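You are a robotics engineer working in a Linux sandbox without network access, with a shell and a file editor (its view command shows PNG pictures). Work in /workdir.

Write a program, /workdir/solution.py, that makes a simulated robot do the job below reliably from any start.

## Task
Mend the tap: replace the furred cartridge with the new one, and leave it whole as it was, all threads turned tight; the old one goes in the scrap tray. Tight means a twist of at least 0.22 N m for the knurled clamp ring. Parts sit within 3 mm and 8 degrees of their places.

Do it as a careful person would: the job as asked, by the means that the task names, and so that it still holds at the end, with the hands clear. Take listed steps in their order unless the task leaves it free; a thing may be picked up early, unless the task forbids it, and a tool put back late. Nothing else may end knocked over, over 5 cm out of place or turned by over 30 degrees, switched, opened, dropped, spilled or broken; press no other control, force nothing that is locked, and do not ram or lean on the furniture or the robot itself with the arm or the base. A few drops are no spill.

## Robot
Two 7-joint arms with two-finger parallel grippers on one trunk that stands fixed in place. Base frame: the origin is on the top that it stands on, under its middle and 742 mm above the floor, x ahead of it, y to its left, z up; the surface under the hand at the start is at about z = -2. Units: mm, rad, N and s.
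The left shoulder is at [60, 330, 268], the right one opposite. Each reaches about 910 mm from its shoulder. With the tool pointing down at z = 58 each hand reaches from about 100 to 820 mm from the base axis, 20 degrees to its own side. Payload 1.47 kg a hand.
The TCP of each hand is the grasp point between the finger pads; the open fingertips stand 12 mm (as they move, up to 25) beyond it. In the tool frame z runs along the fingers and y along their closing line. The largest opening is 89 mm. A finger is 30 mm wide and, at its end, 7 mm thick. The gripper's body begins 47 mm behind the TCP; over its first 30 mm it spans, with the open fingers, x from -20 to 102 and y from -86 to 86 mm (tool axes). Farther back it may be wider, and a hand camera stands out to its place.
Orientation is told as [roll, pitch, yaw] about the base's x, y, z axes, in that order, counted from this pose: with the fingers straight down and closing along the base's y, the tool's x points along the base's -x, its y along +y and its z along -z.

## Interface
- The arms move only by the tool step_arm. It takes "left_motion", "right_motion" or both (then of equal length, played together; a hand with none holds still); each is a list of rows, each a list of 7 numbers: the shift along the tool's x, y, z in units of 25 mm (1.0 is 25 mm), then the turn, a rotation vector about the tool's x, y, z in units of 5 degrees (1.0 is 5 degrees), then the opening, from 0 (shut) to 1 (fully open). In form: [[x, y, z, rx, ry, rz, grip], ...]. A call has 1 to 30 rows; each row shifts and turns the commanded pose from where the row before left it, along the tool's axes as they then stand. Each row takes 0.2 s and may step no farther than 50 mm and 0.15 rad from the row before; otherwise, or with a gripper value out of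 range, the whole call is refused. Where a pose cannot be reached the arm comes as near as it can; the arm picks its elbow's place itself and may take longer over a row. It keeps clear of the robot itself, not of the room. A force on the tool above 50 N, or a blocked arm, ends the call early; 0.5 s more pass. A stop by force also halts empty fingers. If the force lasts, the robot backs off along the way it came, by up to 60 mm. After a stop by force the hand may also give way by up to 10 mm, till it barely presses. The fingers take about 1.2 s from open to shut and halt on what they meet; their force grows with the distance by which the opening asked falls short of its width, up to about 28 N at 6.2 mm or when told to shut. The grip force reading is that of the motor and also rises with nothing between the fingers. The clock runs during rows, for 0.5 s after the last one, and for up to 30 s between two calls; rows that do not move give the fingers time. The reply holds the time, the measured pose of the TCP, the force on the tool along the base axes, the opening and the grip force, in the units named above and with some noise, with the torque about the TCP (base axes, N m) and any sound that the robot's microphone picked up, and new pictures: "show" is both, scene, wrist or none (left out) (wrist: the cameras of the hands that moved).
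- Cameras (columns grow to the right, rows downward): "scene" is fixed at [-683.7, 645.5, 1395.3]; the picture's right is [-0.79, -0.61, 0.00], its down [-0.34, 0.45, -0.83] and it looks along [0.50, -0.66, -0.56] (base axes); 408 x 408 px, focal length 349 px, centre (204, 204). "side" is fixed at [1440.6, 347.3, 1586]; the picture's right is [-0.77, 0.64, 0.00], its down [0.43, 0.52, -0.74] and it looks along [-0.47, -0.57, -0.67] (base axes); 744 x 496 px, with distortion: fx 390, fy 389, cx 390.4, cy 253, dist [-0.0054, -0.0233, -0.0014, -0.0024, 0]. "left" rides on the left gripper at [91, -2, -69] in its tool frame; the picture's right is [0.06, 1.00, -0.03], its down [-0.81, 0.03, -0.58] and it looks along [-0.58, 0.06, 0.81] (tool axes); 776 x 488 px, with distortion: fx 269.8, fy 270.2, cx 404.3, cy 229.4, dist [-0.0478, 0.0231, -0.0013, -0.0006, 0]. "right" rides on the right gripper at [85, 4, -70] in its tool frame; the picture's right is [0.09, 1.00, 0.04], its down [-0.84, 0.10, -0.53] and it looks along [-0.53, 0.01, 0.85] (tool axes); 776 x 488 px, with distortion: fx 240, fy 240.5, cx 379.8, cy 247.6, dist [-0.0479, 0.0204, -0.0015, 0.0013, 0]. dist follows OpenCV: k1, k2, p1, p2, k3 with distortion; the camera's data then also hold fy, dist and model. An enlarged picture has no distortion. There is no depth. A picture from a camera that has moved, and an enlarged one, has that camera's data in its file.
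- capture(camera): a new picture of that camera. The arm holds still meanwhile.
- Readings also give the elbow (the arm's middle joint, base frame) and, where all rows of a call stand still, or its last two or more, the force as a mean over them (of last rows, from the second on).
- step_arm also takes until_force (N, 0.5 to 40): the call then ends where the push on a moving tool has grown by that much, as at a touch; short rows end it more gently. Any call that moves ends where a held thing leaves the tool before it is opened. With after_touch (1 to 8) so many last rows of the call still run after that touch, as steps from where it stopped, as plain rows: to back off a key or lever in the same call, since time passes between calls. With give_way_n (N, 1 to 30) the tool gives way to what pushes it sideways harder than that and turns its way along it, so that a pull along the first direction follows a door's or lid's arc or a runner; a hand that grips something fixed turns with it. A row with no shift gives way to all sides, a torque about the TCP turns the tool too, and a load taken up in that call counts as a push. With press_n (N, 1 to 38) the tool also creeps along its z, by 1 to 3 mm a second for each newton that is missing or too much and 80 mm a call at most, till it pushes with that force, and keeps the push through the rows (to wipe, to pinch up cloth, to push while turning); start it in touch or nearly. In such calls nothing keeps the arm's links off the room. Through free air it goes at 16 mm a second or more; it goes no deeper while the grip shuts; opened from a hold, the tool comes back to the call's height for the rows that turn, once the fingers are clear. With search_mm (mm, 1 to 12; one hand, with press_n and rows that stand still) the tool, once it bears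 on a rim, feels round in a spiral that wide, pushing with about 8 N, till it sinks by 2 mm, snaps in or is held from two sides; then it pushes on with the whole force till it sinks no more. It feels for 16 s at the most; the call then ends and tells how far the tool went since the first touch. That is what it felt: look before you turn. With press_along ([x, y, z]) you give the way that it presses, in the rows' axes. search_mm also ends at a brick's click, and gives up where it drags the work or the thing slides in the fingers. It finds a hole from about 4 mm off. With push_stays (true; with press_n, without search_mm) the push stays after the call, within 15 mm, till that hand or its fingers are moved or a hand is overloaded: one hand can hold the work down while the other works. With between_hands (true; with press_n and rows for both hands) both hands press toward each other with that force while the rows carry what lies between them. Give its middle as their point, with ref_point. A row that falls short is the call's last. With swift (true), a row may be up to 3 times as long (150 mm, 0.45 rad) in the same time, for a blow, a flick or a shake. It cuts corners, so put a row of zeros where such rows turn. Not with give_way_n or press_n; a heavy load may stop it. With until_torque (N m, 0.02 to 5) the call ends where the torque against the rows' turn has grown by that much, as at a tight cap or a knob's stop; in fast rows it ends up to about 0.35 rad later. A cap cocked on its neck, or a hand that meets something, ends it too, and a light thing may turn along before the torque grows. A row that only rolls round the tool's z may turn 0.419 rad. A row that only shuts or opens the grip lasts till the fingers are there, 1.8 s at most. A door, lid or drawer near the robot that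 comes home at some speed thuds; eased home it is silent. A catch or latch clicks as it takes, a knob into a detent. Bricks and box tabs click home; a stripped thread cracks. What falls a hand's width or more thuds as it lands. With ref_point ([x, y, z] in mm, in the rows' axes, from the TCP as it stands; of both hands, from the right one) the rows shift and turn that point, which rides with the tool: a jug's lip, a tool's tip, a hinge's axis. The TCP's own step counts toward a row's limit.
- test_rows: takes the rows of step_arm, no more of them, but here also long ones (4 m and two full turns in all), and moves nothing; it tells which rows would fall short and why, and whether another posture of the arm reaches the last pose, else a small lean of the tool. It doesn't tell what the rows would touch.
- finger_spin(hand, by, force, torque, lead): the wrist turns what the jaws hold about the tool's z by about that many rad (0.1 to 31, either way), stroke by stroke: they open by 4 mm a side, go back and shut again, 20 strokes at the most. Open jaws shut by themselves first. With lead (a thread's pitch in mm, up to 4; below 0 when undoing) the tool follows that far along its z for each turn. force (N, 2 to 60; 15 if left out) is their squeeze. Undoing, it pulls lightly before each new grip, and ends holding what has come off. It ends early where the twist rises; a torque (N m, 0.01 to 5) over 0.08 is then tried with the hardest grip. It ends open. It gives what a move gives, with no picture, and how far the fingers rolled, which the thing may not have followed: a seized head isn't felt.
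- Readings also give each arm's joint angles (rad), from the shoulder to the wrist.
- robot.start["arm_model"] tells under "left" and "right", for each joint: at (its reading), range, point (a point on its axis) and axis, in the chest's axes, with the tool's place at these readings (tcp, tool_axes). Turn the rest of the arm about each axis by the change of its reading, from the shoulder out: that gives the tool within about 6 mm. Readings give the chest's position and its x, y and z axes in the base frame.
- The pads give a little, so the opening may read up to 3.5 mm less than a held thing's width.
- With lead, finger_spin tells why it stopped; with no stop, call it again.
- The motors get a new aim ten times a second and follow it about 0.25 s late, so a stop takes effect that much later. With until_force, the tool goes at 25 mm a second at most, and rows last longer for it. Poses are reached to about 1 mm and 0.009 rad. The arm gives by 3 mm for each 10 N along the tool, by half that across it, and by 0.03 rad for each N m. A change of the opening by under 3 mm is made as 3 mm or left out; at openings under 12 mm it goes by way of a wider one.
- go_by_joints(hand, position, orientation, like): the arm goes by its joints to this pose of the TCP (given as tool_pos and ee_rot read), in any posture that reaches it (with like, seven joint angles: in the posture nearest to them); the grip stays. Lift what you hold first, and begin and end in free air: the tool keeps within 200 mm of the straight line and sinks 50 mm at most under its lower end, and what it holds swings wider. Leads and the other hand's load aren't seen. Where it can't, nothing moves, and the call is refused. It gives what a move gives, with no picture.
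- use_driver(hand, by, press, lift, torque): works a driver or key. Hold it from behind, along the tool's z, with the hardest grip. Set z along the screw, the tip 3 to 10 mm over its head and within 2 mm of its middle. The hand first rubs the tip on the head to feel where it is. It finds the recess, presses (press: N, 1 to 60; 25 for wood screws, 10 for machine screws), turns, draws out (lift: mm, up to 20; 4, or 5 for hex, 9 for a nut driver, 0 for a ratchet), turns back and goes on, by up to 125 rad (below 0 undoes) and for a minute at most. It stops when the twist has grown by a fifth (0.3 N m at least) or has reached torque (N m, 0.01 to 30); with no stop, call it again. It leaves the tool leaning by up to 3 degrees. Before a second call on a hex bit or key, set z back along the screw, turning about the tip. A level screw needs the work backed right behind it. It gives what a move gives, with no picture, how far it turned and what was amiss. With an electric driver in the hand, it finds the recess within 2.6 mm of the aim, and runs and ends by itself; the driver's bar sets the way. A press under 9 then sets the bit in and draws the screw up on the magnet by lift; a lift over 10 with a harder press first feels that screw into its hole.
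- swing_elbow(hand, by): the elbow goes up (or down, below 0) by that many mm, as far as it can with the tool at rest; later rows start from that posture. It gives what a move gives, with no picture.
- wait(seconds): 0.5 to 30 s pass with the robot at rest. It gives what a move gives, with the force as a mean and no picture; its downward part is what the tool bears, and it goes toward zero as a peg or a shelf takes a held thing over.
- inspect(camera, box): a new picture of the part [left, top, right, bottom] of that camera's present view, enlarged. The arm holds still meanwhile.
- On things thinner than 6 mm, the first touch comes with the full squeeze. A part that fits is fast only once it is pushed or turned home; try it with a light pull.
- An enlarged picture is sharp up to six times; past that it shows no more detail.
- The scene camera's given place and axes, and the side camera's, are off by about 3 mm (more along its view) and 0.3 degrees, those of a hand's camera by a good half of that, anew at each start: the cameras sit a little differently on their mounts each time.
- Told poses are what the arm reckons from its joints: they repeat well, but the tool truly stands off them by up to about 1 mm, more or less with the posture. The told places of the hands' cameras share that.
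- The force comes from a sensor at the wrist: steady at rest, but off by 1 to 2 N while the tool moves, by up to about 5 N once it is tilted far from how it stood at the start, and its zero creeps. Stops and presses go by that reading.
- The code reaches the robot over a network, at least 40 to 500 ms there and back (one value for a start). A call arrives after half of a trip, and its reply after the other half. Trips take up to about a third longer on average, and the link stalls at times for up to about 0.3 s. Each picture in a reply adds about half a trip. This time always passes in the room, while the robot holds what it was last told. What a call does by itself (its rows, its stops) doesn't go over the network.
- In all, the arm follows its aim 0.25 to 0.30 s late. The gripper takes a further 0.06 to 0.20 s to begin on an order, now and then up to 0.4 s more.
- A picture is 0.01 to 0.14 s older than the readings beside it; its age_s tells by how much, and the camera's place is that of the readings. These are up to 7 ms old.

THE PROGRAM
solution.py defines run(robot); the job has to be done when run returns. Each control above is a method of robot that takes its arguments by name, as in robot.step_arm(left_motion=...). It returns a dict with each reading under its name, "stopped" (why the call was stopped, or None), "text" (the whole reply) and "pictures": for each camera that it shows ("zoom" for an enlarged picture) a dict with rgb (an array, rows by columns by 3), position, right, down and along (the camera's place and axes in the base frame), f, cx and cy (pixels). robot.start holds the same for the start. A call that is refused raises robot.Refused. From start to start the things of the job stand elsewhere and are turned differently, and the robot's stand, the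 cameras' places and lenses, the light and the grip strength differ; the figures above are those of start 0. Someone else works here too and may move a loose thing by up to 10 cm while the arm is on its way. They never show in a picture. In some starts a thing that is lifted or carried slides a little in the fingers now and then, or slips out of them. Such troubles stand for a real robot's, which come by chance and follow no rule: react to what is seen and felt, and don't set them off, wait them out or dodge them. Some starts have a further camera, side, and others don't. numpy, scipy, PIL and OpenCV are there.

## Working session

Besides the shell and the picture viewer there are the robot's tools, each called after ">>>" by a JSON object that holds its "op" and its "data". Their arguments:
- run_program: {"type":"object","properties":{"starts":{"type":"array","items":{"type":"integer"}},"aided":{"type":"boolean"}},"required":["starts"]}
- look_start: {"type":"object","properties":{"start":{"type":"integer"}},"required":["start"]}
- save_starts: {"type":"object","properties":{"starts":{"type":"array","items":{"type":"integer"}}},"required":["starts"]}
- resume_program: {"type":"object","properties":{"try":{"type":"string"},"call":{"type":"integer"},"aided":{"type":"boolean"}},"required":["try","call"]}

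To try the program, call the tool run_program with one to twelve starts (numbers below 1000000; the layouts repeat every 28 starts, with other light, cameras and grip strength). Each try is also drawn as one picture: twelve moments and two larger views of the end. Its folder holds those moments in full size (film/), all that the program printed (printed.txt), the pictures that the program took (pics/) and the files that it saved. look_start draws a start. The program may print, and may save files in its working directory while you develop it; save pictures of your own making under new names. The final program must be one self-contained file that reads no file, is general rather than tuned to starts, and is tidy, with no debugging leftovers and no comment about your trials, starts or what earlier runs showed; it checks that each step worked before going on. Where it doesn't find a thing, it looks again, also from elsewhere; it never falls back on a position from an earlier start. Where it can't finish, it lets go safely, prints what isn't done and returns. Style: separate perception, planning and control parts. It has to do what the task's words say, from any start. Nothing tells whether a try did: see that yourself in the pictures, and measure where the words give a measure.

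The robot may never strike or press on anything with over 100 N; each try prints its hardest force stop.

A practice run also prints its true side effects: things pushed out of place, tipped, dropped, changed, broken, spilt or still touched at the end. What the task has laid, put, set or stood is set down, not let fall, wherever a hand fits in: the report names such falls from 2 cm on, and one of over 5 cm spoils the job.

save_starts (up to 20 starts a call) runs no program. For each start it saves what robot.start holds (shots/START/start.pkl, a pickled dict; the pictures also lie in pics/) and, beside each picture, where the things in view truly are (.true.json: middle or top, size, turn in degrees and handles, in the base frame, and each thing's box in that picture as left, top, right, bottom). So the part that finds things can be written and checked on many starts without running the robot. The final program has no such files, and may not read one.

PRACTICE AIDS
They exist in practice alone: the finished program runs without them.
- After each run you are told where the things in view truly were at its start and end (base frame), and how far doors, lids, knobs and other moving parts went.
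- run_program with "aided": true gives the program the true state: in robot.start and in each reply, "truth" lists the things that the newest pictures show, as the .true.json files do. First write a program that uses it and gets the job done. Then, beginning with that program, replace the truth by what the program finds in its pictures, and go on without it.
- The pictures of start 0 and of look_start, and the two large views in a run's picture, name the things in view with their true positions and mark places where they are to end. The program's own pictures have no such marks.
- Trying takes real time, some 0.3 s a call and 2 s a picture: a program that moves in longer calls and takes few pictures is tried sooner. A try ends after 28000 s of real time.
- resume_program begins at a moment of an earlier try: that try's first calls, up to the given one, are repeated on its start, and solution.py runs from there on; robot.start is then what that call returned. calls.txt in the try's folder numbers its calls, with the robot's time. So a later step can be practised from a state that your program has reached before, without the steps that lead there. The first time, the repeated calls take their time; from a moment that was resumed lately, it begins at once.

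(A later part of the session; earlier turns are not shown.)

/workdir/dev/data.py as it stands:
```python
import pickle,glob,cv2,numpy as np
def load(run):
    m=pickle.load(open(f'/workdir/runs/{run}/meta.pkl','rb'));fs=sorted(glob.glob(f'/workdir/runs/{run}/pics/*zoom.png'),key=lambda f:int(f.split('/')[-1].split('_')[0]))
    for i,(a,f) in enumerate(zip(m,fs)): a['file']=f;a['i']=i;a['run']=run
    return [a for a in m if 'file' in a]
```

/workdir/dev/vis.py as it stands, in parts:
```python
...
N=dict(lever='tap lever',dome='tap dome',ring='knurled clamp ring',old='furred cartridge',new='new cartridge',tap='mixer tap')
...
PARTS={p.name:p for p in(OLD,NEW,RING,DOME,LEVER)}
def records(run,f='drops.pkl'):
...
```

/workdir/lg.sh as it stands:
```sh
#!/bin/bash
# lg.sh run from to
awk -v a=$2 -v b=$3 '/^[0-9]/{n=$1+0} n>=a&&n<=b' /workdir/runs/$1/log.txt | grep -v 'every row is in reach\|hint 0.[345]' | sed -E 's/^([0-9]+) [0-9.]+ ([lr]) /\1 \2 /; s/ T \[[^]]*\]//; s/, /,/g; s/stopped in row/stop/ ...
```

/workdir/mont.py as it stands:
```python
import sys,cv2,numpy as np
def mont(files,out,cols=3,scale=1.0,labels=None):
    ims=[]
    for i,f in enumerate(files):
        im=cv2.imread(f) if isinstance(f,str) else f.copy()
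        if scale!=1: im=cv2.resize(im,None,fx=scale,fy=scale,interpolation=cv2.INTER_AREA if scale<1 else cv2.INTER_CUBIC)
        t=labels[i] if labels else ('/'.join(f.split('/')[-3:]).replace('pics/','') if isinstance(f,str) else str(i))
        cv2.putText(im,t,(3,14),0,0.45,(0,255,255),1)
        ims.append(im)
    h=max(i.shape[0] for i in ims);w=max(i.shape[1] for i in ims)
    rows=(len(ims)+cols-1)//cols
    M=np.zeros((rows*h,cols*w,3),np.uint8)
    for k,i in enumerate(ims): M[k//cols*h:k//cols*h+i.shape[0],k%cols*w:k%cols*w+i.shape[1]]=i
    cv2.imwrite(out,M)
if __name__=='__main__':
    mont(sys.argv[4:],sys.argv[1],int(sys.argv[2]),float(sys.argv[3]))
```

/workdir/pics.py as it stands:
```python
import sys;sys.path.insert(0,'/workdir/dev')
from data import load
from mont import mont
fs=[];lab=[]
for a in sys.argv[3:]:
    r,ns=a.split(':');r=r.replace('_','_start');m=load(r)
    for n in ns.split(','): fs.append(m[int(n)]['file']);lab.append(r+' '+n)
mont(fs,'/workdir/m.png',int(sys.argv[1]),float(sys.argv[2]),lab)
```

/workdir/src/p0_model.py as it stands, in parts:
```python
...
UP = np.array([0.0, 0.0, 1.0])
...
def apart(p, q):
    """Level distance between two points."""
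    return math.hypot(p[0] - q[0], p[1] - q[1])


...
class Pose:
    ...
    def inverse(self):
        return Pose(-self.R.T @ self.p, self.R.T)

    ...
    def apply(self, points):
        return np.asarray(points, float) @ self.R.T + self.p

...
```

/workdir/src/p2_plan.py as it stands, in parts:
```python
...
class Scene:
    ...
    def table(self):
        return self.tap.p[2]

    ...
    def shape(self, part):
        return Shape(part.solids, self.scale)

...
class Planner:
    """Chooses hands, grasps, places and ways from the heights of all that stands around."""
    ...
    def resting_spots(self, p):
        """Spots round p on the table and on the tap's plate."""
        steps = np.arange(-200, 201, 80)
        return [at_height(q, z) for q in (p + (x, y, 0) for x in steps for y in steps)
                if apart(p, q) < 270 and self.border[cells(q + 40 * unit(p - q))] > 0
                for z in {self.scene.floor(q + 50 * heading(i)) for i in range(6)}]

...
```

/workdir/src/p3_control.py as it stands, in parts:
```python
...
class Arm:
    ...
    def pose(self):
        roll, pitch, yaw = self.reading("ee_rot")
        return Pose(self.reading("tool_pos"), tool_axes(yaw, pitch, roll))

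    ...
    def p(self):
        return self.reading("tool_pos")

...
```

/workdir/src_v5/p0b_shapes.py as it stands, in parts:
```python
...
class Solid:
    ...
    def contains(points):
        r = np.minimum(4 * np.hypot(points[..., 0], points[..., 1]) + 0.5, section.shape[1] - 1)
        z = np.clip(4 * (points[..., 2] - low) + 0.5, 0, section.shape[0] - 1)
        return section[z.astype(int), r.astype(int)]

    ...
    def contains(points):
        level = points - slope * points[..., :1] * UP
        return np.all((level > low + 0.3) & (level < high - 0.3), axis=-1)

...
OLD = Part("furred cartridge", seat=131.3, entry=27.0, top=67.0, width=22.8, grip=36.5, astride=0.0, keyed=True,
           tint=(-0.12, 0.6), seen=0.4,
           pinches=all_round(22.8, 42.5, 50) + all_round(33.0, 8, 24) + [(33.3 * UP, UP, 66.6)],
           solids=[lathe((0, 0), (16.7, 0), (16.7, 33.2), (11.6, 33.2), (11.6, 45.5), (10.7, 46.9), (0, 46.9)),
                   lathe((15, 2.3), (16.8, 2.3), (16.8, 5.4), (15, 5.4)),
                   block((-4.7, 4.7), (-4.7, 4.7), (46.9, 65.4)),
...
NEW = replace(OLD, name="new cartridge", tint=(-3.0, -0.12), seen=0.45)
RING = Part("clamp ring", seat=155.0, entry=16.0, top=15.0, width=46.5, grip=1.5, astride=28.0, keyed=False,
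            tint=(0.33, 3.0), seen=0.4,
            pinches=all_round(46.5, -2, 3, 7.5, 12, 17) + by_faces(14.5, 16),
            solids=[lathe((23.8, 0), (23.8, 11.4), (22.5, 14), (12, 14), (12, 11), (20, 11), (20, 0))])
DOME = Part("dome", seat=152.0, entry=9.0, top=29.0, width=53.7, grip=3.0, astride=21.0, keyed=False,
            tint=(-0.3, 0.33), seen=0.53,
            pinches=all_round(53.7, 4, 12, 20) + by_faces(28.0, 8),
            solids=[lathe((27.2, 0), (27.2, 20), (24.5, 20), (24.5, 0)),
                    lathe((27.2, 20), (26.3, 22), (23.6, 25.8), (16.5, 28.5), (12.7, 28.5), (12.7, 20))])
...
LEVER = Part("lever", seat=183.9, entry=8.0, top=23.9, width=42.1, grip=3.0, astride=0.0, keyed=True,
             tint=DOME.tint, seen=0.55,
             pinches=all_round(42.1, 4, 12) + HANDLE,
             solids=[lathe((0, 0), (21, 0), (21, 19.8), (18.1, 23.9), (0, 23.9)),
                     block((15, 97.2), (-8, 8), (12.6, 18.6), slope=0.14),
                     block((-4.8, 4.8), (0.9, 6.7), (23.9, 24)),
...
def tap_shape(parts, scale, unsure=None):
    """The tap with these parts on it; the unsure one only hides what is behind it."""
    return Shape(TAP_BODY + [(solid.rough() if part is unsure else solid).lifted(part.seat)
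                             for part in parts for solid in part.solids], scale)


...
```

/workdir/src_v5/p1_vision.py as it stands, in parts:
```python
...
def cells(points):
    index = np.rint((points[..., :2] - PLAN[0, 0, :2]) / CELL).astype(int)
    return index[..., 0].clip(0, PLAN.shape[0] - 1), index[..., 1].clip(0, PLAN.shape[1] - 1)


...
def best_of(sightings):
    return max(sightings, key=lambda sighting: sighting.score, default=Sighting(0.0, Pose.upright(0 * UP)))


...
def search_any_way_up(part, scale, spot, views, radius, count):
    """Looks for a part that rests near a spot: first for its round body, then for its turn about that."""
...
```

>>> {"op": "run_program", "data": {"starts": [364,365,366,367,368,369,370,371], "aided": true}}

```text
start 364: the program ran to its end; ended at 896 s after 365 calls; force stops 0; side effects: none; picture: runs/044_start364/film.png
truly, at the start (base frame, mm): mixer tap middle [259.0, -230.0, 80.0], turned -98.0 degrees; new cartridge middle [193.0, 71.0, 43.0], turned 38.0 degrees; tap dome middle [268.0, -163.0, 164.0], turned -98.0 degrees; tap lever middle [263.0, -202.0, 198.0], turned -98.0 degrees; scrap tray top [194.0, 239.0, 2.0], turned -90.0 degrees; tap leaflet middle [626.0, -249.0, 130.0], turned -91.0 degrees; cartridge stand middle [192.0, 73.0, 7.0], turned -91.0 degrees
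truly, at the end (base frame, mm): mixer tap middle [258.0, -228.0, 80.0], turned -98.0 degrees; new cartridge middle [193.0, 71.0, 43.0], turned 38.0 degrees; tap dome middle [355.0, -1.0, 12.0], turned 47.0 degrees; tap lever middle [69.0, -177.0, 10.0], turned -173.0 degrees; furred cartridge middle [213.0, -264.0, 91.0], turned -107.0 degrees; scrap tray top [194.0, 239.0, 2.0], turned -90.0 degrees; cartridge stand middle [192.0, 73.0, 7.0], turned -91.0 degrees; tap leaflet middle [626.0, -249.0, 130.0], turned -91.0 degrees
[72] LET FALL lever 5 -50
[82] found lever tilt 175 z 25
[100] LET FALL dome 80 -37
[110] found dome tilt 0 z 61
[110]   at [ 80. -37.  75.]
[111] the arm does not reach a pose
[121]   at [ 80. -37.  74.]
[158] found dome tilt 0 z 1
[227] LET FALL clamp ring 80 -25
[237] found clamp ring tilt 177 z 75
[237]   at [ 65. -59.  67.]
[254] the part left the fingers
[266] found clamp ring tilt 177 z 13
[310] LET FALL furred cartridge 117 -27
[330] found furred cartridge tilt 140 z 182
[330]   at [  5.  -0. 156.]
[343] the jaws did not get the furred cartridge
[349]   at [  2.  -9. 150.]
[363] the part left the fingers
[365] 0.   ,   0.   ,   1.   ,   1.   ,
          0.   ,   0.   ,   0.   ,   1.   ,   0.   ,   1.   ],
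       [  2.7  , -15.3  ,  27.212,   0.   ,   0.   ,   1.   ,   1.   ,
          0.   ,   0.   ,   0.   ,   1.   ,   0.   ,   1.   ],
       [  2.7  , -15.3  ,  28.85 ,   0.   ,   0.   ,   1.   ,   1.   ,
          0.   ,   0.   ,   0.   ,   1.   ,   0.   ,   1.   ],
       [  2.7  , -15.3  ,  30.488,   0.   ,   0.   ,   1.   ,   1.   ,
          0.   ,   0.   ,   0.   ,   1.   ,   0.   ,   1.   ],
       [  2.7  , -15.3  ,  32.126,   0.   ,   0.   ,   1.   ,   1.   ,
          0.   ,   0.   ,   0.   ,   1.   ,   0.   ,   1.   ]]), contains=<function block.<locals>.contains at 0x7fef968d3420>)])

[365] real 1333 cpu 291

start 365: the program ran to its end; ended at 875 s after 409 calls; force stops 0; side effects: none; picture: runs/044_start365/film.png
truly, at the start (base frame, mm): mixer tap middle [322.0, -257.0, 86.0], turned -84.0 degrees; new cartridge middle [197.0, 98.0, 45.0], turned -15.0 degrees; tap dome middle [314.0, -184.0, 178.0], turned -84.0 degrees; tap lever middle [319.0, -227.0, 216.0], turned -84.0 degrees; scrap tray top [211.0, 266.0, -1.0], turned -107.0 degrees
truly, at the end (base frame, mm): mixer tap middle [322.0, -257.0, 86.0], turned -84.0 degrees; new cartridge middle [197.0, 98.0, 45.0], turned -15.0 degrees; knurled clamp ring middle [281.0, -244.0, 69.0], turned -93.0 degrees; tap dome middle [403.0, 121.0, 11.0], turned -39.0 degrees; tap lever middle [383.0, -5.0, 14.0], turned 0.0 degrees; furred cartridge middle [150.0, -47.0, 32.0], turned -137.0 degrees; scrap tray top [211.0, 266.0, -1.0], turned -107.0 degrees
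[72] the arm fell short
[112] LET FALL dome 38 41
[127] found dome tilt 0 z 69
[127]   at [42. 42. 75.]
[238] LET FALL clamp ring 50 -33
[253] found clamp ring tilt 1 z 69
[253]   at [ 51. -37.  69.]
[258] the clamp ring is not seen where it was
[263]   at [ 51. -37.  67.]
[274] the jaws did not reach the clamp ring
[279]   at [ 51. -37.  67.]
[284] the clamp ring is not seen where it was
[289]   at [ 51. -36.  68.]
[301] the jaws did not reach the clamp ring
[306]   at [ 51. -36.  69.]
[320] the jaws did not reach the clamp ring
[325]   at [ 51. -36.  69.]
[336] the jaws did not reach the clamp ring
[341]   at [ 51. -37.  69.]
[344] the hand met something on its way down
[349]   at [ 51. -36.  69.]
[352] FAILED clamp ring the hand met something on its way down
[381] the arm fell short
[409] real 1180 cpu 190

start 366: the program ran to its end; ended at 1559 s after 673 calls; force stops 0; side effects: tp worn was dropped, not set down; picture: runs/044_start366/film.png
truly, at the start (base frame, mm): mixer tap middle [283.0, -88.0, 76.0], turned -59.0 degrees; new cartridge middle [222.0, 300.0, 39.0], turned -24.0 degrees; tap dome middle [248.0, -31.0, 158.0], turned -59.0 degrees; tap lever middle [269.0, -64.0, 192.0], turned -59.0 degrees; scrap tray top [189.0, 508.0, -1.0], turned -64.0 degrees; tap leaflet middle [638.0, -14.0, 128.0], turned -89.0 degrees
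truly, at the end (base frame, mm): mixer tap middle [273.0, -70.0, 76.0], turned -61.0 degrees; new cartridge middle [222.0, 300.0, 39.0], turned -24.0 degrees; knurled clamp ring middle [235.0, -74.0, 61.0], turned -119.0 degrees; tap dome middle [66.0, 147.0, 9.0], turned -108.0 degrees; tap lever middle [290.0, -138.0, 64.0], turned -48.0 degrees; furred cartridge middle [508.0, 16.0, 28.0], turned -53.0 degrees; scrap tray top [189.0, 508.0, -1.0], turned -64.0 degrees
[75] LET FALL lever 101 -29
[85] found lever tilt 19 z 66
[85]   at [ 98. -27.  79.]
[101] the jaws did not reach the lever
[108]   at [ 94. -29.  80.]
[119] the jaws did not reach the lever
[126]   at [ 89. -28.  80.]
[137] the jaws did not reach the lever
[143]   at [ 86. -30.  80.]
[155] the jaws did not reach the lever
[161]   at [ 83. -29.  80.]
[178] the jaws did not reach the lever
[184]   at [ 84. -30.  78.]
[196] the jaws did not reach the lever
[202]   at [ 84. -29.  78.]
[221] the jaws did not reach the lever
[228]   at [ 81. -30.  80.]
[245] FAILED lever the jaws did not reach the lever
[251] the tap has moved
[275] LET FALL dome 71 -33
[285] found dome tilt 0 z 0
[343] LET FALL clamp ring 53 -37
[353] found clamp ring tilt 1 z 60
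[353]   at [ 46. -33.  69.]
[366] the arm fell short
[378]   at [ 43. -33.  69.]
[396] the jaws did not reach the clamp ring
[401]   at [ 45. -33.  68.]
[410] the arm fell short
[422]   at [ 43. -32.  69.]
[427] the clamp ring is not seen where it was
[432]   at [ 43. -34.  70.]
[442] the arm does not reach a pose
[452]   at [ 45. -33.  68.]
[461] the arm fell short
[473]   at [ 43. -33.  69.]
[478] the clamp ring is not seen where it was
[483]   at [ 43. -34.  69.]
[486] FAILED clamp ring the arm fell short
[536] LET FALL furred cartridge 133 23
[558] found furred cartridge tilt 149 z 161
[558]   at [ 15.  -7. 134.]
[562] the furred cartridge is not seen where it was
[568]   at [ 15.  -0. 137.]
[578] the furred cartridge is not seen where it was
[584]   at [-15.  -0. 132.]
[590] the furred cartridge is not seen where it was
[596]   at [ -7.  11. 137.]
[606] the furred cartridge is not seen where it was
[612]   at [ 13.  -7. 139.]
[622] the furred cartridge is not seen where it was
[628]   at [-12.   0. 138.]
[639] the jaws did not get the furred cartridge
[645]   at [ 10.   7. 145.]
[650] the furred cartridge is not seen where it was
[656]   at [ -9.   2. 143.]
[666] FAILED furred cartridge the furred cartridge is not seen where it was
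[673] real 1749 cpu 306

start 367: the program ran to its end; ended at 1372 s after 647 calls; force stops 0; side effects: none; picture: runs/044_start367/film.png
truly, at the start (base frame, mm): mixer tap middle [188.0, -104.0, 76.0], turned -96.0 degrees; new cartridge middle [254.0, 241.0, 40.0], turned -55.0 degrees; tap dome middle [195.0, -39.0, 157.0], turned -96.0 degrees; tap lever middle [191.0, -77.0, 190.0], turned -96.0 degrees; scrap tray top [254.0, 400.0, 0.0], turned -90.0 degrees; tap leaflet middle [649.0, -122.0, 129.0], turned -84.0 degrees; cartridge stand middle [255.0, 242.0, 5.0], turned -86.0 degrees; scrap tray middle [254.0, 400.0, 13.0], turned -90.0 degrees
truly, at the end (base frame, mm): mixer tap middle [189.0, -104.0, 76.0], turned -96.0 degrees; new cartridge middle [254.0, 241.0, 40.0], turned -55.0 degrees; knurled clamp ring middle [192.0, 99.0, 3.0], turned -62.0 degrees; tap dome middle [363.0, 81.0, 10.0], turned -44.0 degrees; tap lever middle [422.0, -110.0, 12.0], turned 0.0 degrees; furred cartridge middle [228.0, -101.0, 86.0], turned -101.0 degrees; scrap tray top [254.0, 400.0, 0.0], turned -90.0 degrees
[73] the arm fell short
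[115] LET FALL dome 62 -36
[131] found dome tilt 1 z 59
[131]   at [ 74. -67.  76.]
[243] LET FALL clamp ring 47 -39
[253] found clamp ring tilt 1 z 59
[253]   at [ 49. -35.  68.]
[264] the clamp ring is not seen where it was
[269]   at [ 53. -33.  68.]
[274] the clamp ring is not seen where it was
[279]   at [ 53. -34.  68.]
[291] the jaws did not reach the clamp ring
[296]   at [ 53. -31.  68.]
[310] the clamp ring is not seen where it was
[316]   at [ 49. -35.  68.]
[336] the jaws did not reach the clamp ring
[341]   at [ 53. -32.  68.]
[355] the clamp ring is not seen where it was
[361]   at [ 49. -35.  68.]
[382] the jaws did not reach the clamp ring
[387]   at [ 53. -32.  68.]
[464] LET FALL furred cartridge 59 40
[480] found furred cartridge tilt 173 z 162
[480]   at [ -2.  -1. 133.]
[493] the jaws did not get the furred cartridge
[499]   at [ -2.   3. 133.]
[520] the jaws did not get the furred cartridge
[526]   at [  7.  -2. 132.]
[546] the jaws did not get the furred cartridge
[552]   at [ -0.   4. 137.]
[565] the furred cartridge is not seen where it was
[571]   at [  8.   2. 134.]
[582] the jaws did not get the furred cartridge
[588]   at [ -4.  -4. 132.]
[599] the jaws did not get the furred cartridge
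[605]   at [  5.  -4. 133.]
[623] the jaws did not get the furred cartridge
[629]   at [  0.   3. 138.]
[640] FAILED furred cartridge the jaws did not get the furred cartridge
[647] real 1679 cpu 277

start 368: the program ran to its end; ended at 2081 s after 807 calls; force stops 0; side effects: none; picture: runs/044_start368/film.png
truly, at the start (base frame, mm): mixer tap middle [306.0, -216.0, 77.0], turned -126.0 degrees; new cartridge middle [235.0, 149.0, 39.0], turned 152.0 degrees; tap dome middle [346.0, -161.0, 163.0], turned -126.0 degrees; tap lever middle [323.0, -193.0, 198.0], turned -126.0 degrees; scrap tray top [208.0, 328.0, -3.0], turned -93.0 degrees; tap leaflet middle [591.0, -193.0, 126.0], turned -88.0 degrees
truly, at the end (base frame, mm): mixer tap middle [307.0, -215.0, 77.0], turned -126.0 degrees; new cartridge middle [235.0, 149.0, 39.0], turned 152.0 degrees; knurled clamp ring middle [360.0, 35.0, 1.0], turned -48.0 degrees; tap dome middle [203.0, -174.0, 20.0], turned -146.0 degrees; tap lever middle [144.0, -97.0, 10.0], turned -135.0 degrees; furred cartridge middle [306.0, -260.0, 88.0], turned -124.0 degrees; scrap tray top [208.0, 328.0, -3.0], turned -93.0 degrees
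[77] LET FALL lever 11 52
[87] found lever tilt 18 z 68
[87]   at [15. 49. 77.]
[143] LET FALL dome 100 -31
[435] FAILED dome the dome was not found
[536] LET FALL clamp ring 127 43
[550] found clamp ring tilt 2 z 62
[550]   at [127.  45.  68.]
[562] the jaws did not get the clamp ring
[567]   at [126.  46.  69.]
[579] the jaws did not get the clamp ring
[584]   at [115.  49.  69.]
[657] LET FALL furred cartridge 101 27
[678] found furred cartridge tilt 140 z 185
[678]   at [  2.   8. 157.]
[692] the furred cartridge is not seen where it was
[698]   at [ -8. -10. 160.]
[708] the furred cartridge is not seen where it was
[714]   at [ 13.   6. 158.]
[718] the furred cartridge is not seen where it was
[724]   at [  5. -11. 159.]
[736] the jaws did not get the furred cartridge
[742]   at [ 12.   5. 158.]
[746] the furred cartridge is not seen where it was
[752]   at [ 12.   1. 156.]
[766] the furred cartridge is not seen where it was
[772]   at [ -4. -10. 148.]
[781] the furred cartridge is not seen where it was
[787]   at [  8.   6. 143.]
[800] FAILED furred cartridge the furred cartridge is not seen where it was
[807] real 2686 cpu 812

start 369: the program ran to its end; ended at 1215 s after 532 calls; force stops 0; side effects: none; picture: runs/044_start369/film.png
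truly, at the start (base frame, mm): mixer tap middle [268.0, 369.0, 82.0], turned 83.0 degrees; new cartridge middle [250.0, 32.0, 43.0], turned -65.0 degrees; tap dome middle [259.0, 299.0, 170.0], turned 83.0 degrees; tap lever middle [264.0, 339.0, 206.0], turned 83.0 degrees; scrap tray top [198.0, -159.0, 0.0], turned 88.0 degrees
truly, at the end (base frame, mm): mixer tap middle [266.0, 376.0, 82.0], turned 80.0 degrees; new cartridge middle [250.0, 32.0, 43.0], turned -65.0 degrees; knurled clamp ring middle [404.0, 319.0, 4.0], turned -85.0 degrees; tap dome middle [218.0, 371.0, 73.0], turned 78.0 degrees; tap lever middle [283.0, 704.0, 14.0], turned 112.0 degrees; furred cartridge middle [298.0, 351.0, 75.0], turned -16.0 degrees; scrap tray top [198.0, -159.0, 0.0], turned 88.0 degrees
[75] LEANT 75 ['the left forearm leant on something, up to 42 N', "stopped in row 22 (left hand): the force on the tool changed by as much as was asked; the commanded pose now lies on the row's line, as far along as the tool got"]
[78] LET FALL lever 74 46
[88] found lever tilt 18 z 68
[88]   at [78. 44. 76.]
[131] LET FALL dome 56 44
[141] found dome tilt 1 z 62
[141]   at [55. 44. 73.]
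[155] the jaws did not reach the dome
[160]   at [55. 44. 73.]
[171] the jaws did not reach the dome
[176]   at [55. 44. 74.]
[187] the jaws did not reach the dome
[192]   at [55. 44. 74.]
[206] the jaws did not reach the dome
[211]   at [55. 44. 73.]
[223] the jaws did not reach the dome
[228]   at [55. 44. 74.]
[233] the dome is not seen where it was
[238]   at [55. 44. 74.]
[249] the jaws did not reach the dome
[254]   at [55. 44. 74.]
[265] FAILED dome the jaws did not reach the dome
[342] LET FALL clamp ring 92 -39
[352] found clamp ring tilt 3 z 62
[352]   at [ 91. -39.  67.]
[365] the jaws did not get the clamp ring
[370]   at [ 99. -40.  68.]
[384] the part left the fingers
[396] found clamp ring tilt 176 z 17
[417] LET FALL furred cartridge 103 -23
[427] found furred cartridge tilt 140 z 176
[427]   at [ -1.  11. 143.]
[431] the furred cartridge is not seen where it was
[437]   at [  9.   6. 142.]
[449] the jaws did not get the furred cartridge
[455]   at [  9.  13. 141.]
[466] the jaws did not get the furred cartridge
[472]   at [ -1.  13. 143.]
[476] the furred cartridge is not seen where it was
[482]   at [ -0.  11. 144.]
[486] the furred cartridge is not seen where it was
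[492]   at [ 14.  -1. 138.]
[497] the furred cartridge is not seen where it was
[503]   at [ -1.  12. 142.]
[515] the jaws did not get the furred cartridge
[521]   at [  9.  22. 142.]
[525] FAILED furred cartridge the furred cartridge is not seen where it was
[532] real 1558 cpu 312

start 370: the program ran to its end; ended at 2022 s after 738 calls; force stops 0; side effects: tp dome on the floor; picture: runs/044_start370/film.png
truly, at the start (base frame, mm): mixer tap middle [249.0, 173.0, 71.0], turned 22.0 degrees; new cartridge middle [167.0, -15.0, 34.0], turned -71.0 degrees; tap dome middle [188.0, 149.0, 153.0], turned 22.0 degrees; tap lever middle [224.0, 163.0, 186.0], turned 22.0 degrees; scrap tray top [182.0, -157.0, -6.0], turned 89.0 degrees
truly, at the end (base frame, mm): 
[77] LET FALL lever 23 26
[117] found lever tilt 176 z 83
[117]   at [-22.  75.  72.]
[131] the jaws did not reach the lever
[137]   at [-22.  74.  74.]
[148] the jaws did not reach the lever
[154]   at [-22.  75.  74.]
[159] the lever is not seen where it was
[165]   at [-22.  75.  73.]
[166] the arm does not reach a pose
[176]   at [-22.  75.  73.]
[177] the arm does not reach a pose
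[187]   at [-21.  75.  73.]
[188] the arm does not reach a pose
[198]   at [-21.  75.  73.]
[199] the arm does not reach a pose
[209]   at [-22.  74.  74.]
[210] FAILED lever the arm does not reach a pose
[226] the part left the fingers
[248] LET FALL dome 58 26
[523] FAILED dome the dome was not found
[594] LET FALL clamp ring 51 -25
[604] found clamp ring tilt 178 z 71
[604]   at [ 28. -70.  65.]
[699] LET FALL furred cartridge 60 -38
[709] found furred cartridge tilt 0 z 59
[709]   at [ 60. -37.  94.]
[738] real 2557 cpu 682

start 371: the program ran to its end; ended at 885 s after 371 calls; force stops 0; side effects: none; picture: runs/044_start371/film.png
truly, at the start (base frame, mm): mixer tap middle [269.0, -180.0, 85.0], turned -4.0 degrees; new cartridge middle [216.0, 200.0, 45.0], turned 93.0 degrees; tap dome middle [197.0, -175.0, 174.0], turned -4.0 degrees; tap lever middle [239.0, -178.0, 211.0], turned -4.0 degrees; scrap tray top [251.0, 352.0, 1.0], turned -101.0 degrees
truly, at the end (base frame, mm): mixer tap middle [268.0, -185.0, 85.0], turned -5.0 degrees; new cartridge middle [216.0, 200.0, 45.0], turned 93.0 degrees; knurled clamp ring middle [300.0, -425.0, 5.0], turned -35.0 degrees; tap dome middle [194.0, 37.0, 12.0], turned -55.0 degrees; tap lever middle [367.0, 11.0, 8.0], turned -2.0 degrees; furred cartridge middle [384.0, 140.0, 33.0], turned 0.0 degrees; scrap tray top [251.0, 352.0, 1.0], turned -101.0 degrees
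[72] LET FALL lever 97 46
[82] found lever tilt 20 z 69
[82]   at [101.  42.  76.]
[121] found lever tilt 19 z 7
[144] LET FALL dome 87 36
[166] found dome tilt 1 z 62
[166]   at [68. 61. 72.]
[271] LET FALL clamp ring 41 -39
[281] found clamp ring tilt 0 z 63
[281]   at [ 42. -39.  66.]
[327] LET FALL furred cartridge 97 41
[337] found furred cartridge tilt 0 z 62
[337]   at [96. 42. 90.]
[371] real 1213 cpu 251
```

```bash
cd /workdir; for a in "364 310 331" "366 536 559" "367 464 481" "368 657 679" "369 417 428"; do set -- $a; echo == $1; ./lg.sh 044_start$1 $2 $3 150 | grep "PIC\|see_fallen\|hint"; done; grep -h "hint\|see_fallen" runs/044_start368/log.txt | sed -n 5,60p | cut -c1-120 | grep -v "hint 0.[34]"
```

```text
== 364
314 PIC 38 right hunt furred cartridge rt 1123
321 PIC 39 right see_fallen furred cartridge rt 1206
324 PIC 40 right see_fallen furred cartridge rt 1209
# < see_fallen furred cartridge 0.25 None true [213.0,-264.0,91.0] tilt 0
327 PIC 41 right see_fallen furred cartridge rt 1222
330 PIC 42 right see_fallen furred cartridge rt 1225
# < see_fallen furred cartridge 0.45 err [53.9,95.9,62.1] yaw 170.9 t 140.1/0
== 366
540 PIC 61 left hunt furred cartridge rt 1448
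549 PIC 62 right see_fallen furred cartridge rt 1517
552 PIC 63 right see_fallen furred cartridge rt 1519
# < see_fallen furred cartridge 0.19 None
555 PIC 64 right see_fallen furred cartridge rt 1526
558 PIC 65 right see_fallen furred cartridge rt 1528
# < see_fallen furred cartridge 0.43 at [242.1,-11.0,155.9] yaw 25.8 t 149.2
== 367
468 PIC 50 left hunt furred cartridge rt 1303
#   hint 0.61 err [-1.2,0.5,0.7] yaw 1.0 t 0.8/0
#   hint 0.60 err [-1.1,0.4,1.2] yaw 1.0 t 0.9/0
#   hint 0.62 err [160.0,-2.8,-77.8] yaw -158.5 t 148.8/0
471 PIC 51 left see_fallen furred cartridge rt 1360
474 PIC 52 left see_fallen furred cartridge rt 1362
# < see_fallen furred cartridge 0.22 None
477 PIC 53 left see_fallen furred cartridge rt 1374
480 PIC 54 left see_fallen furred cartridge rt 1377
# < see_fallen furred cartridge 0.54 err [-34.5,65.3,38.5] yaw 149.9 t 172.5/0
== 368
666 PIC 125 right hunt furred cartridge rt 2387
669 PIC 126 right see_fallen furred cartridge rt 2432
672 PIC 127 right see_fallen furred cartridge rt 2435
# < see_fallen furred cartridge 0.21 None
675 PIC 128 right see_fallen furred cartridge rt 2440
678 PIC 129 right see_fallen furred cartridge rt 2442
# < see_fallen furred cartridge 0.43 err [45.9,94.4,63.1] yaw 124.2 t 140.0/0
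== 369
421 PIC 60 left hunt furred cartridge rt 1260
424 PIC 61 left see_fallen furred cartridge rt 1316
427 PIC 62 left see_fallen furred cartridge rt 1319
# < see_fallen furred cartridge 0.51 err [-62.1,-45.3,69.6] yaw -9.4 t 140.3/90
#   hint 0.64 err [-1.7, -0.9, -0.4] yaw 1.8 t 12.6/18
#   hint 0.66 err [-0.6, 0.1, -1.5] yaw 0.7 t 16.2/18
84 PIC 15 left see_fallen lever rt 229
87 PIC 16 left see_fallen lever rt 231
# < see_fallen lever 0.76 err [-0.2, 0.2, 0.4] yaw 0.4 t 18.3/18
#   hint 0.57 err [-80.6, -202.5, 3.3] yaw 0.0 t 60.6/126
#   hint 0.56 err [-81.6, 38.9, 0.7] yaw 0.0 t 117.4/126
155 PIC 23 right see_fallen dome rt 446
158 PIC 24 right see_fallen dome rt 449
# < see_fallen dome 0.49 None true [204.0, -174.0, 20.0] tilt 126
161 PIC 25 right see_fallen dome rt 459
164 PIC 26 right see_fallen dome rt 462
# < see_fallen dome 0.23 None true [204.0, -174.0, 20.0] tilt 126
167 PIC 27 right see_fallen dome rt 507
170 PIC 28 right see_fallen dome rt 510
# < see_fallen dome 0.15 None true [204.0, -174.0, 20.0] tilt 126
173 PIC 29 right see_fallen dome rt 522
176 PIC 30 right see_fallen dome rt 524
# < see_fallen dome 0.28 None true [204.0, -174.0, 20.0] tilt 126
#   hint 0.63 err [-61.9, -166.7, 0.6] yaw 0.0 t 102.5/126
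#   hint 0.64 err [1.2, 1.0, 0.8] yaw 0.0 t 125.6/126
182 PIC 32 right see_fallen dome rt 615
185 PIC 33 right see_fallen dome rt 618
# < see_fallen dome 0.20 None true [204.0, -174.0, 20.0] tilt 126
188 PIC 34 right see_fallen dome rt 626
191 PIC 35 right see_fallen dome rt 629
# < see_fallen dome 0.29 None true [204.0, -174.0, 20.0] tilt 126
194 PIC 36 right see_fallen dome rt 638
197 PIC 37 right see_fallen dome rt 640
# < see_fallen dome 0.13 None true [204.0, -174.0, 20.0] tilt 126
200 PIC 38 right see_fallen dome rt 647
203 PIC 39 right see_fallen dome rt 649
# < see_fallen dome 0.38 None true [204.0, -174.0, 20.0] tilt 126
209 PIC 41 right see_fallen dome rt 754
212 PIC 42 right see_fallen dome rt 756
# < see_fallen dome 0.27 None true [204.0, -174.0, 20.0] tilt 126
218 PIC 44 right see_fallen dome rt 864
221 PIC 45 right see_fallen dome rt 867
# < see_fallen dome 0.38 None true [204.0, -174.0, 20.0] tilt 126
#   hint 0.50 err [-81.5, 59.1, 1.9] yaw 0.0 t 98.6/126
```

```bash
cd /workdir && python3 pics.py 3 0.55 044_364:38,39,41 044_366:61,62,64 044_367:50,51,53 044_368:125,126,128 044_369:60,61,62 044_368:22,23,31
```

```text
(no output)
```

View /workdir/m.png

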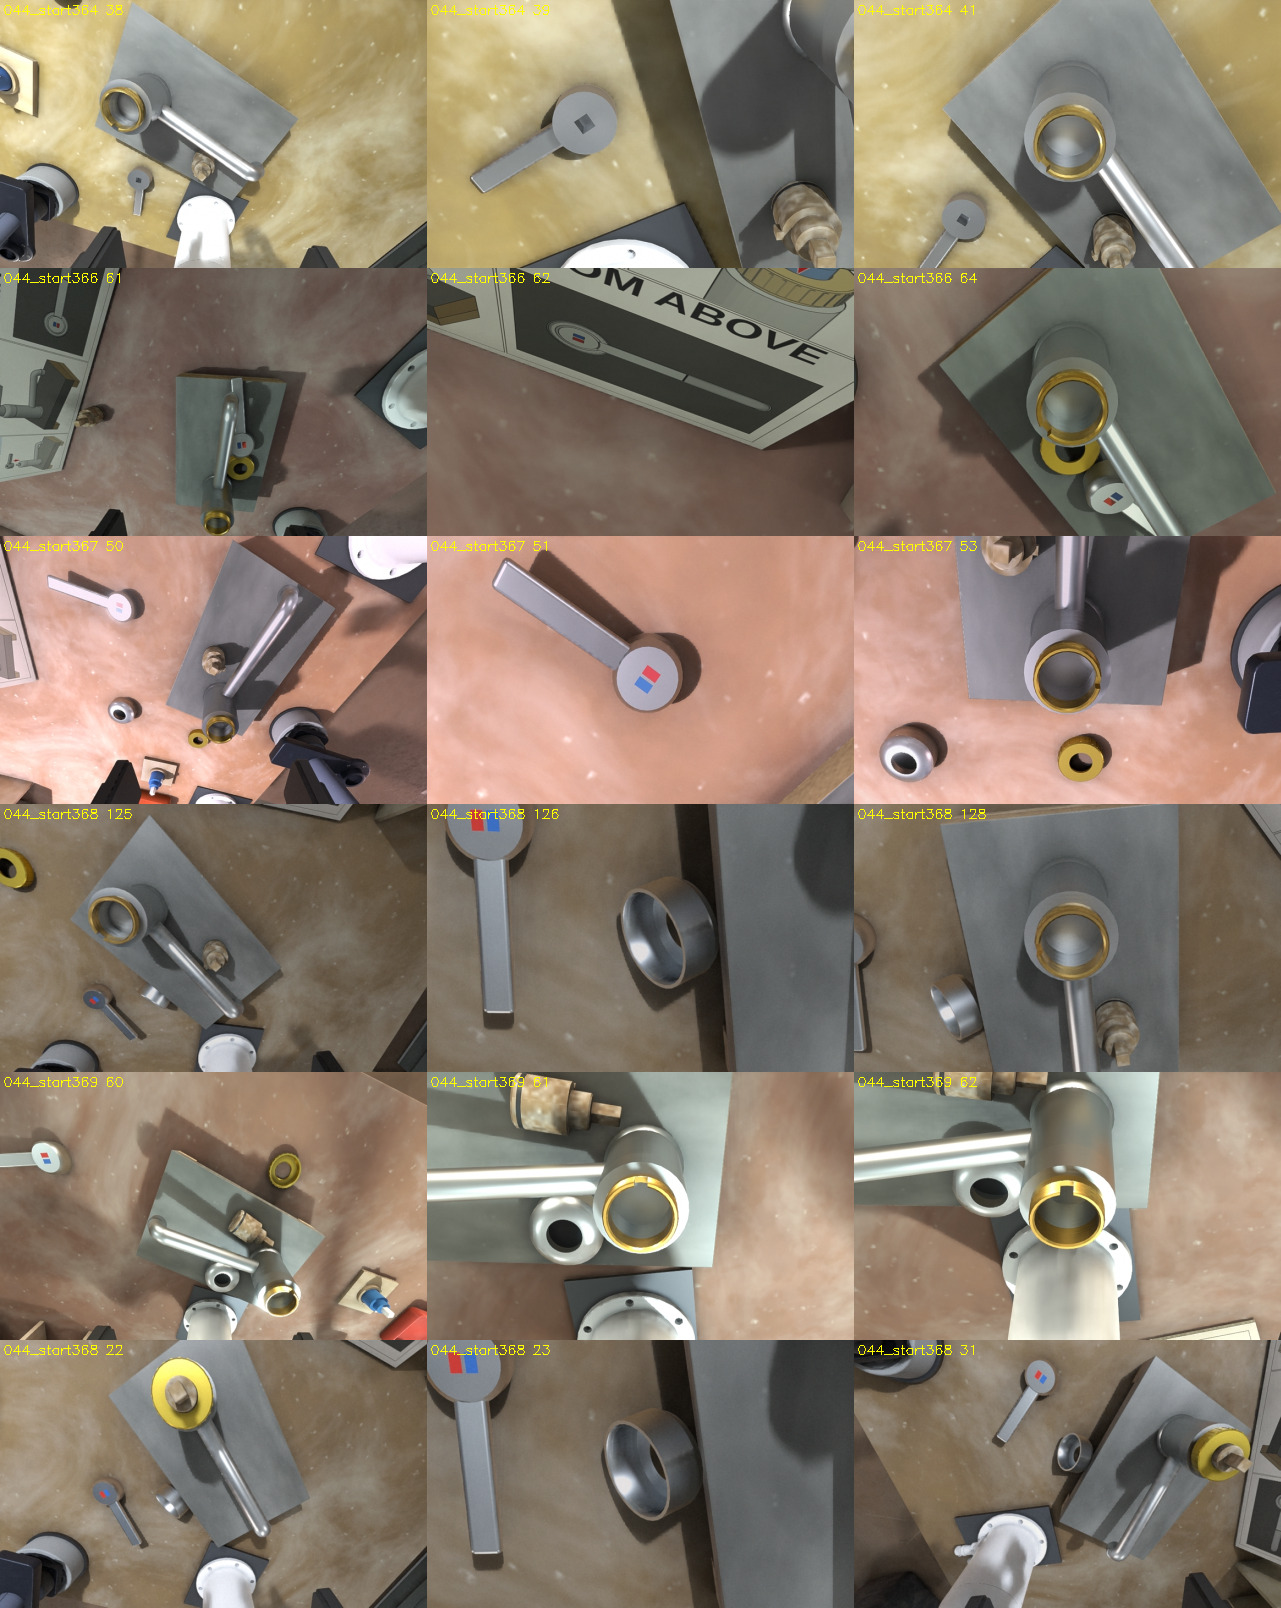

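```bash
cd /workdir && cat dev/t22.py; cat > dev/t32.py <<'E'
from vis import *
for run,pic in (('044_start364',38),('044_start368',125),('044_start369',60),('044_start367',50),('044_start370',14),('044_start371',21)):
    for d,sc,part,view in records(run,'states.pkl'):
        if not d['spot'] and (d['pic']==pic or run[-3:] in('370','371') and part in (LEVER,DOME)):
            v=view(d['pic']);t=v.meta['truth'].get({OLD:N['old'],LEVER:N['lever'],DOME:N['dome']}[part])
            if not t: continue
            c=np.array(t['centre']);P=Planner(sc,part)
            spots=[s for s in P.resting_spots(sc.loose[part].p) if abs(s[:2]-c[:2]).max()<55]
            print(run,part.name,c,t['tilt'],'table',sc.table.round(),'border',P.border[cells(c)].round(),'last',sc.loose[part].p.round())
            for s in spots:
                f=search_any_way_up(part,sc.scale,s,[v],45,2);print('   ',s.round(),'%.2f'%f.score,(f.pose.apply(part.top/2*UP)-c).round(),round(math.degrees(f.pose.tilt)))
E
cd dev && python3 t32.py
```

```text
from vis import *
import time,os,scipy.linalg as sl
from multiprocessing import Pool
cv2.setNumThreads(1)
NM={LEVER:'tap lever',DOME:'tap dome',RING:'knurled clamp ring',OLD:'furred cartridge',NEW:'new cartridge'}
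C={LEVER:(39.3,0,16.95),DOME:(0,0,14.5),RING:(0,0,7.5)}
def lam(shape,pose,views):
    out=[]
    for v in views:
        _,px,n=v.contour(shape,pose,2,True)
        w=v.edges_near(px,n,max(1.0,0.5*v.pixels_per_mm(pose.p)))[1]
        out.append(sl.eigvalsh(n.T*w@n,n.T@n)[0]/max(w.mean(),1e-3))
    return np.mean(out)
def one(run):
    out=[]
    for d,sc,part,view in records(run,'states.pkl'):
        if not len(d['spot']): continue
        try: views=[view(d['pic']),view(d['pic']+1)]
        except IndexError: continue
        if not all(v.meta['tag'].startswith('see_fallen') for v in views): continue
        t=views[0].meta['truth'].get(NM[part]) or views[1].meta['truth'].get(NM[part])
        r=best_of(search_any_way_up(part,sc.scale,s,views,30,8) for s in d['spot'])
        e=np.linalg.norm(r.pose.apply(np.array(C.get(part,(0,-1.35,33.65)))*sc.scale)-t['centre']) if t else 999
        out.append((run,d['pic'],part.name,r.score,e,math.degrees(r.pose.tilt),t['tilt'] if t else -1,lam(sc.shape(part),r.pose,views),r.pose.apply(sc.shape(part).points)[:,2].min()-sc.table))
    return out
if __name__=='__main__':
    runs=sorted(r for r in os.listdir('/workdir/runs') if r[:3] in ('023','025','026','027','028') and os.path.exists(f'/workdir/runs/{r}/states.pkl'))
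    res=sum(Pool(2).map(one,runs,1),[])
    pickle.dump(res,open('/tmp/t22.pkl','wb'))
    for r in sorted(res,key=lambda r:(r[2],-r[3])):
        if r[3]>0.42 or r[4]<10: print(r[0][:3],r[0][9:],r[1],r[2][:6],'%.2f e%.0f t%.0f/%d lam %.2f z%.0f'%r[3:])
    print(len(res))
044_start364 furred cartridge [ 213. -264.   91.] 0 table -3.0 border 300.0 last [ 224. -274.   -3.]
    [ 184. -314.   -3.] 0.03 [-39. -67. -83.] 116
    [ 184. -314.   55.] 0.36 [-7. -4. -1.] 32
    [ 184. -234.   -3.] 0.02 [-52.  -0. -78.] 141
    [ 184. -234.   55.] 0.54 [ 0. -1.  1.] 1
    [ 264. -314.   -3.] 0.00 [  6. -95. -61.] 0
    [ 264. -314.   55.] 0.27 [ 9. -3.  5.] 20
    [ 264. -234.   55.] 0.31 [ 7. -2.  3.] 11
044_start368 furred cartridge [ 305. -261.   88.] 0 table -7.0 border 210.0 last [ 307. -261.   -7.]
    [ 267. -301.   -7.] 0.00 [-24.  -4. -62.] 0
    [ 267. -301.   52.] 0.54 [ 2. -2. -0.] 1
    [ 267. -221.   52.] 0.55 [ 2. -2. -2.] 1
    [ 347. -301.   -7.] 0.11 [  7. -34. -75.] 90
    [ 347. -301.   52.] 0.56 [ 3. -2.  1.] 1
    [ 347. -221.   52.] 0.56 [ 2. -2. -2.] 1
044_start369 furred cartridge [312. 342.  75.] 90 table -4.0 border 229.0 last [301. 402.  -4.]
    [261. 362.  57.] 0.46 [-86.  18.  17.] 36
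    [341. 362.  57.] 0.27 [ 9. 15. 18.] 17
    [341. 362.  -4.] 0.31 [ 67. -16. -58.] 134
044_start367 furred cartridge [ 228. -101.   86.] 0 table -5.0 border 284.0 last [ 229. -101.   -5.]
    [ 189. -141.   51.] 0.59 [0. 0. 2.] 1
    [189. -61.  51.] 0.61 [0. 0. 2.] 1
    [ 269. -141.   51.] 0.59 [-0.  1.  0.] 1
    [ 269. -141.   -5.] 0.00 [  0.   1. -58.] 0
    [269. -61.  51.] 0.60 [0. 0. 2.] 1
    [269. -61.  -5.] 0.00 [ -4.  22. -58.] 0
044_start370 lever [179. 213.  60.] 175 table -10.0 border 283.0 last [199. 181. -10.]
    [159. 221. -10.] 0.00 [-56. -32. -58.] 0
    [159. 221.  47.] 0.61 [-38.  -5.   3.] 178
044_start371 lever [ 349. -142.   72.] 19 table -3.0 border 240.0 last [ 303. -133.   -3.]
    [ 343. -173.   59.] 0.61 [-42.   3.   4.] 20
    [343. -93.  59.] 0.55 [-42.   2.  -1.] 16
    [343. -93.  -3.] 0.00 [-13.  16. -63.] 0
044_start371 lever [367.  11.   8.] 18 table -3.0 border 213.0 last [320.  16.  -3.]
    [360. -24.  -3.] 0.77 [-41.   4.   4.] 18
    [360.  56.  -3.] 0.80 [-41.   4.   7.] 19
044_start371 dome [ 276. -121.   76.] 0 table -3.0 border 247.0 last [ 293. -149.   -3.]
    [ 253. -109.   59.] 0.60 [-0. -1. -3.] 3
    [ 253. -109.   -3.] 0.00 [-23.  -6. -64.] 0
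```

```bash
cd /workdir && cat > dev/t33.py <<'E'
from vis import *
import time,os
from multiprocessing import Pool
cv2.setNumThreads(1)
NM={LEVER:'tap lever',DOME:'tap dome',RING:'knurled clamp ring',OLD:'furred cartridge',NEW:'new cartridge'}
C={LEVER:(39.3,0,16.95),DOME:(0,0,14.5),RING:(0,0,7.5)}
def one(run):
    out=[]
    for d,sc,part,view in records(run,'states.pkl'):
        if not len(d['spot']): continue
        try: views=[view(d['pic']),view(d['pic']+1)]
        except IndexError: continue
        if not all(v.meta['tag'].startswith('see_fallen') for v in views): continue
        t=views[0].meta['truth'].get(NM[part]) or views[1].meta['truth'].get(NM[part])
        r=best_of(search_any_way_up(part,sc.scale,s,views,36,8) for s in d['spot'])
        c=r.pose.apply(np.array(C.get(part,(0,-1.35,33.65)))*sc.scale)
        e=np.linalg.norm(c-t['centre']) if t else 999
        near=bool(t) and apart(d['spot'][0],t['centre'])<(75 if part is LEVER else 40) and abs(np.mean(d['spot'],0)[2]-t['centre'][2])<50
        pts=r.pose.apply(sc.shape(part).points)
        pen=tap_shape(sc.fitted,sc.scale).contains(sc.tap.inverse().apply(pts)).mean()
        out.append((run,d['pic'],part.name,r.score,e,math.degrees(r.pose.tilt),t['tilt'] if t else -1,pen,pts[:,2].min()-sc.table,near))
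    return out
if __name__=='__main__':
    runs=sorted(r for r in os.listdir('/workdir/runs') if r[:3] in sys.argv[1].split(',') and os.path.exists(f'/workdir/runs/{r}/states.pkl'))
    res=sum(Pool(2).map(one,runs[::-1],1),[])
    pickle.dump(res,open('/tmp/t33.pkl','wb'))
    for n in sorted({r[2] for r in res}):
        R=[r for r in res if r[2]==n]
        print(n,'true',' '.join('%.2f'%r[3]+('(p%.2f)'%r[7] if r[7]>.01 else '') for r in sorted(R,key=lambda r:r[3]) if r[4]<10))
        for r in sorted(R,key=lambda r:-r[3]):
            if r[4]>=10 and (r[3]>PARTS[n].seen-0.13 or r[9]): print('   ',r[0][:3],r[0][9:],r[1],'%.2f e%.0f t%.0f/%d pen %.2f z%.0f %s'%r[3:])
    print(len(res))
E
cd dev && time OMP_NUM_THREADS=1 OPENBLAS_NUM_THREADS=1 python3 t33.py 023,025,026,027,028,031,036,037,038,040,041,042,044
```

```text
Still running in the background as job /tmp/bash_jobs.1000/6e67647bb1b9 (pid 11716).
```

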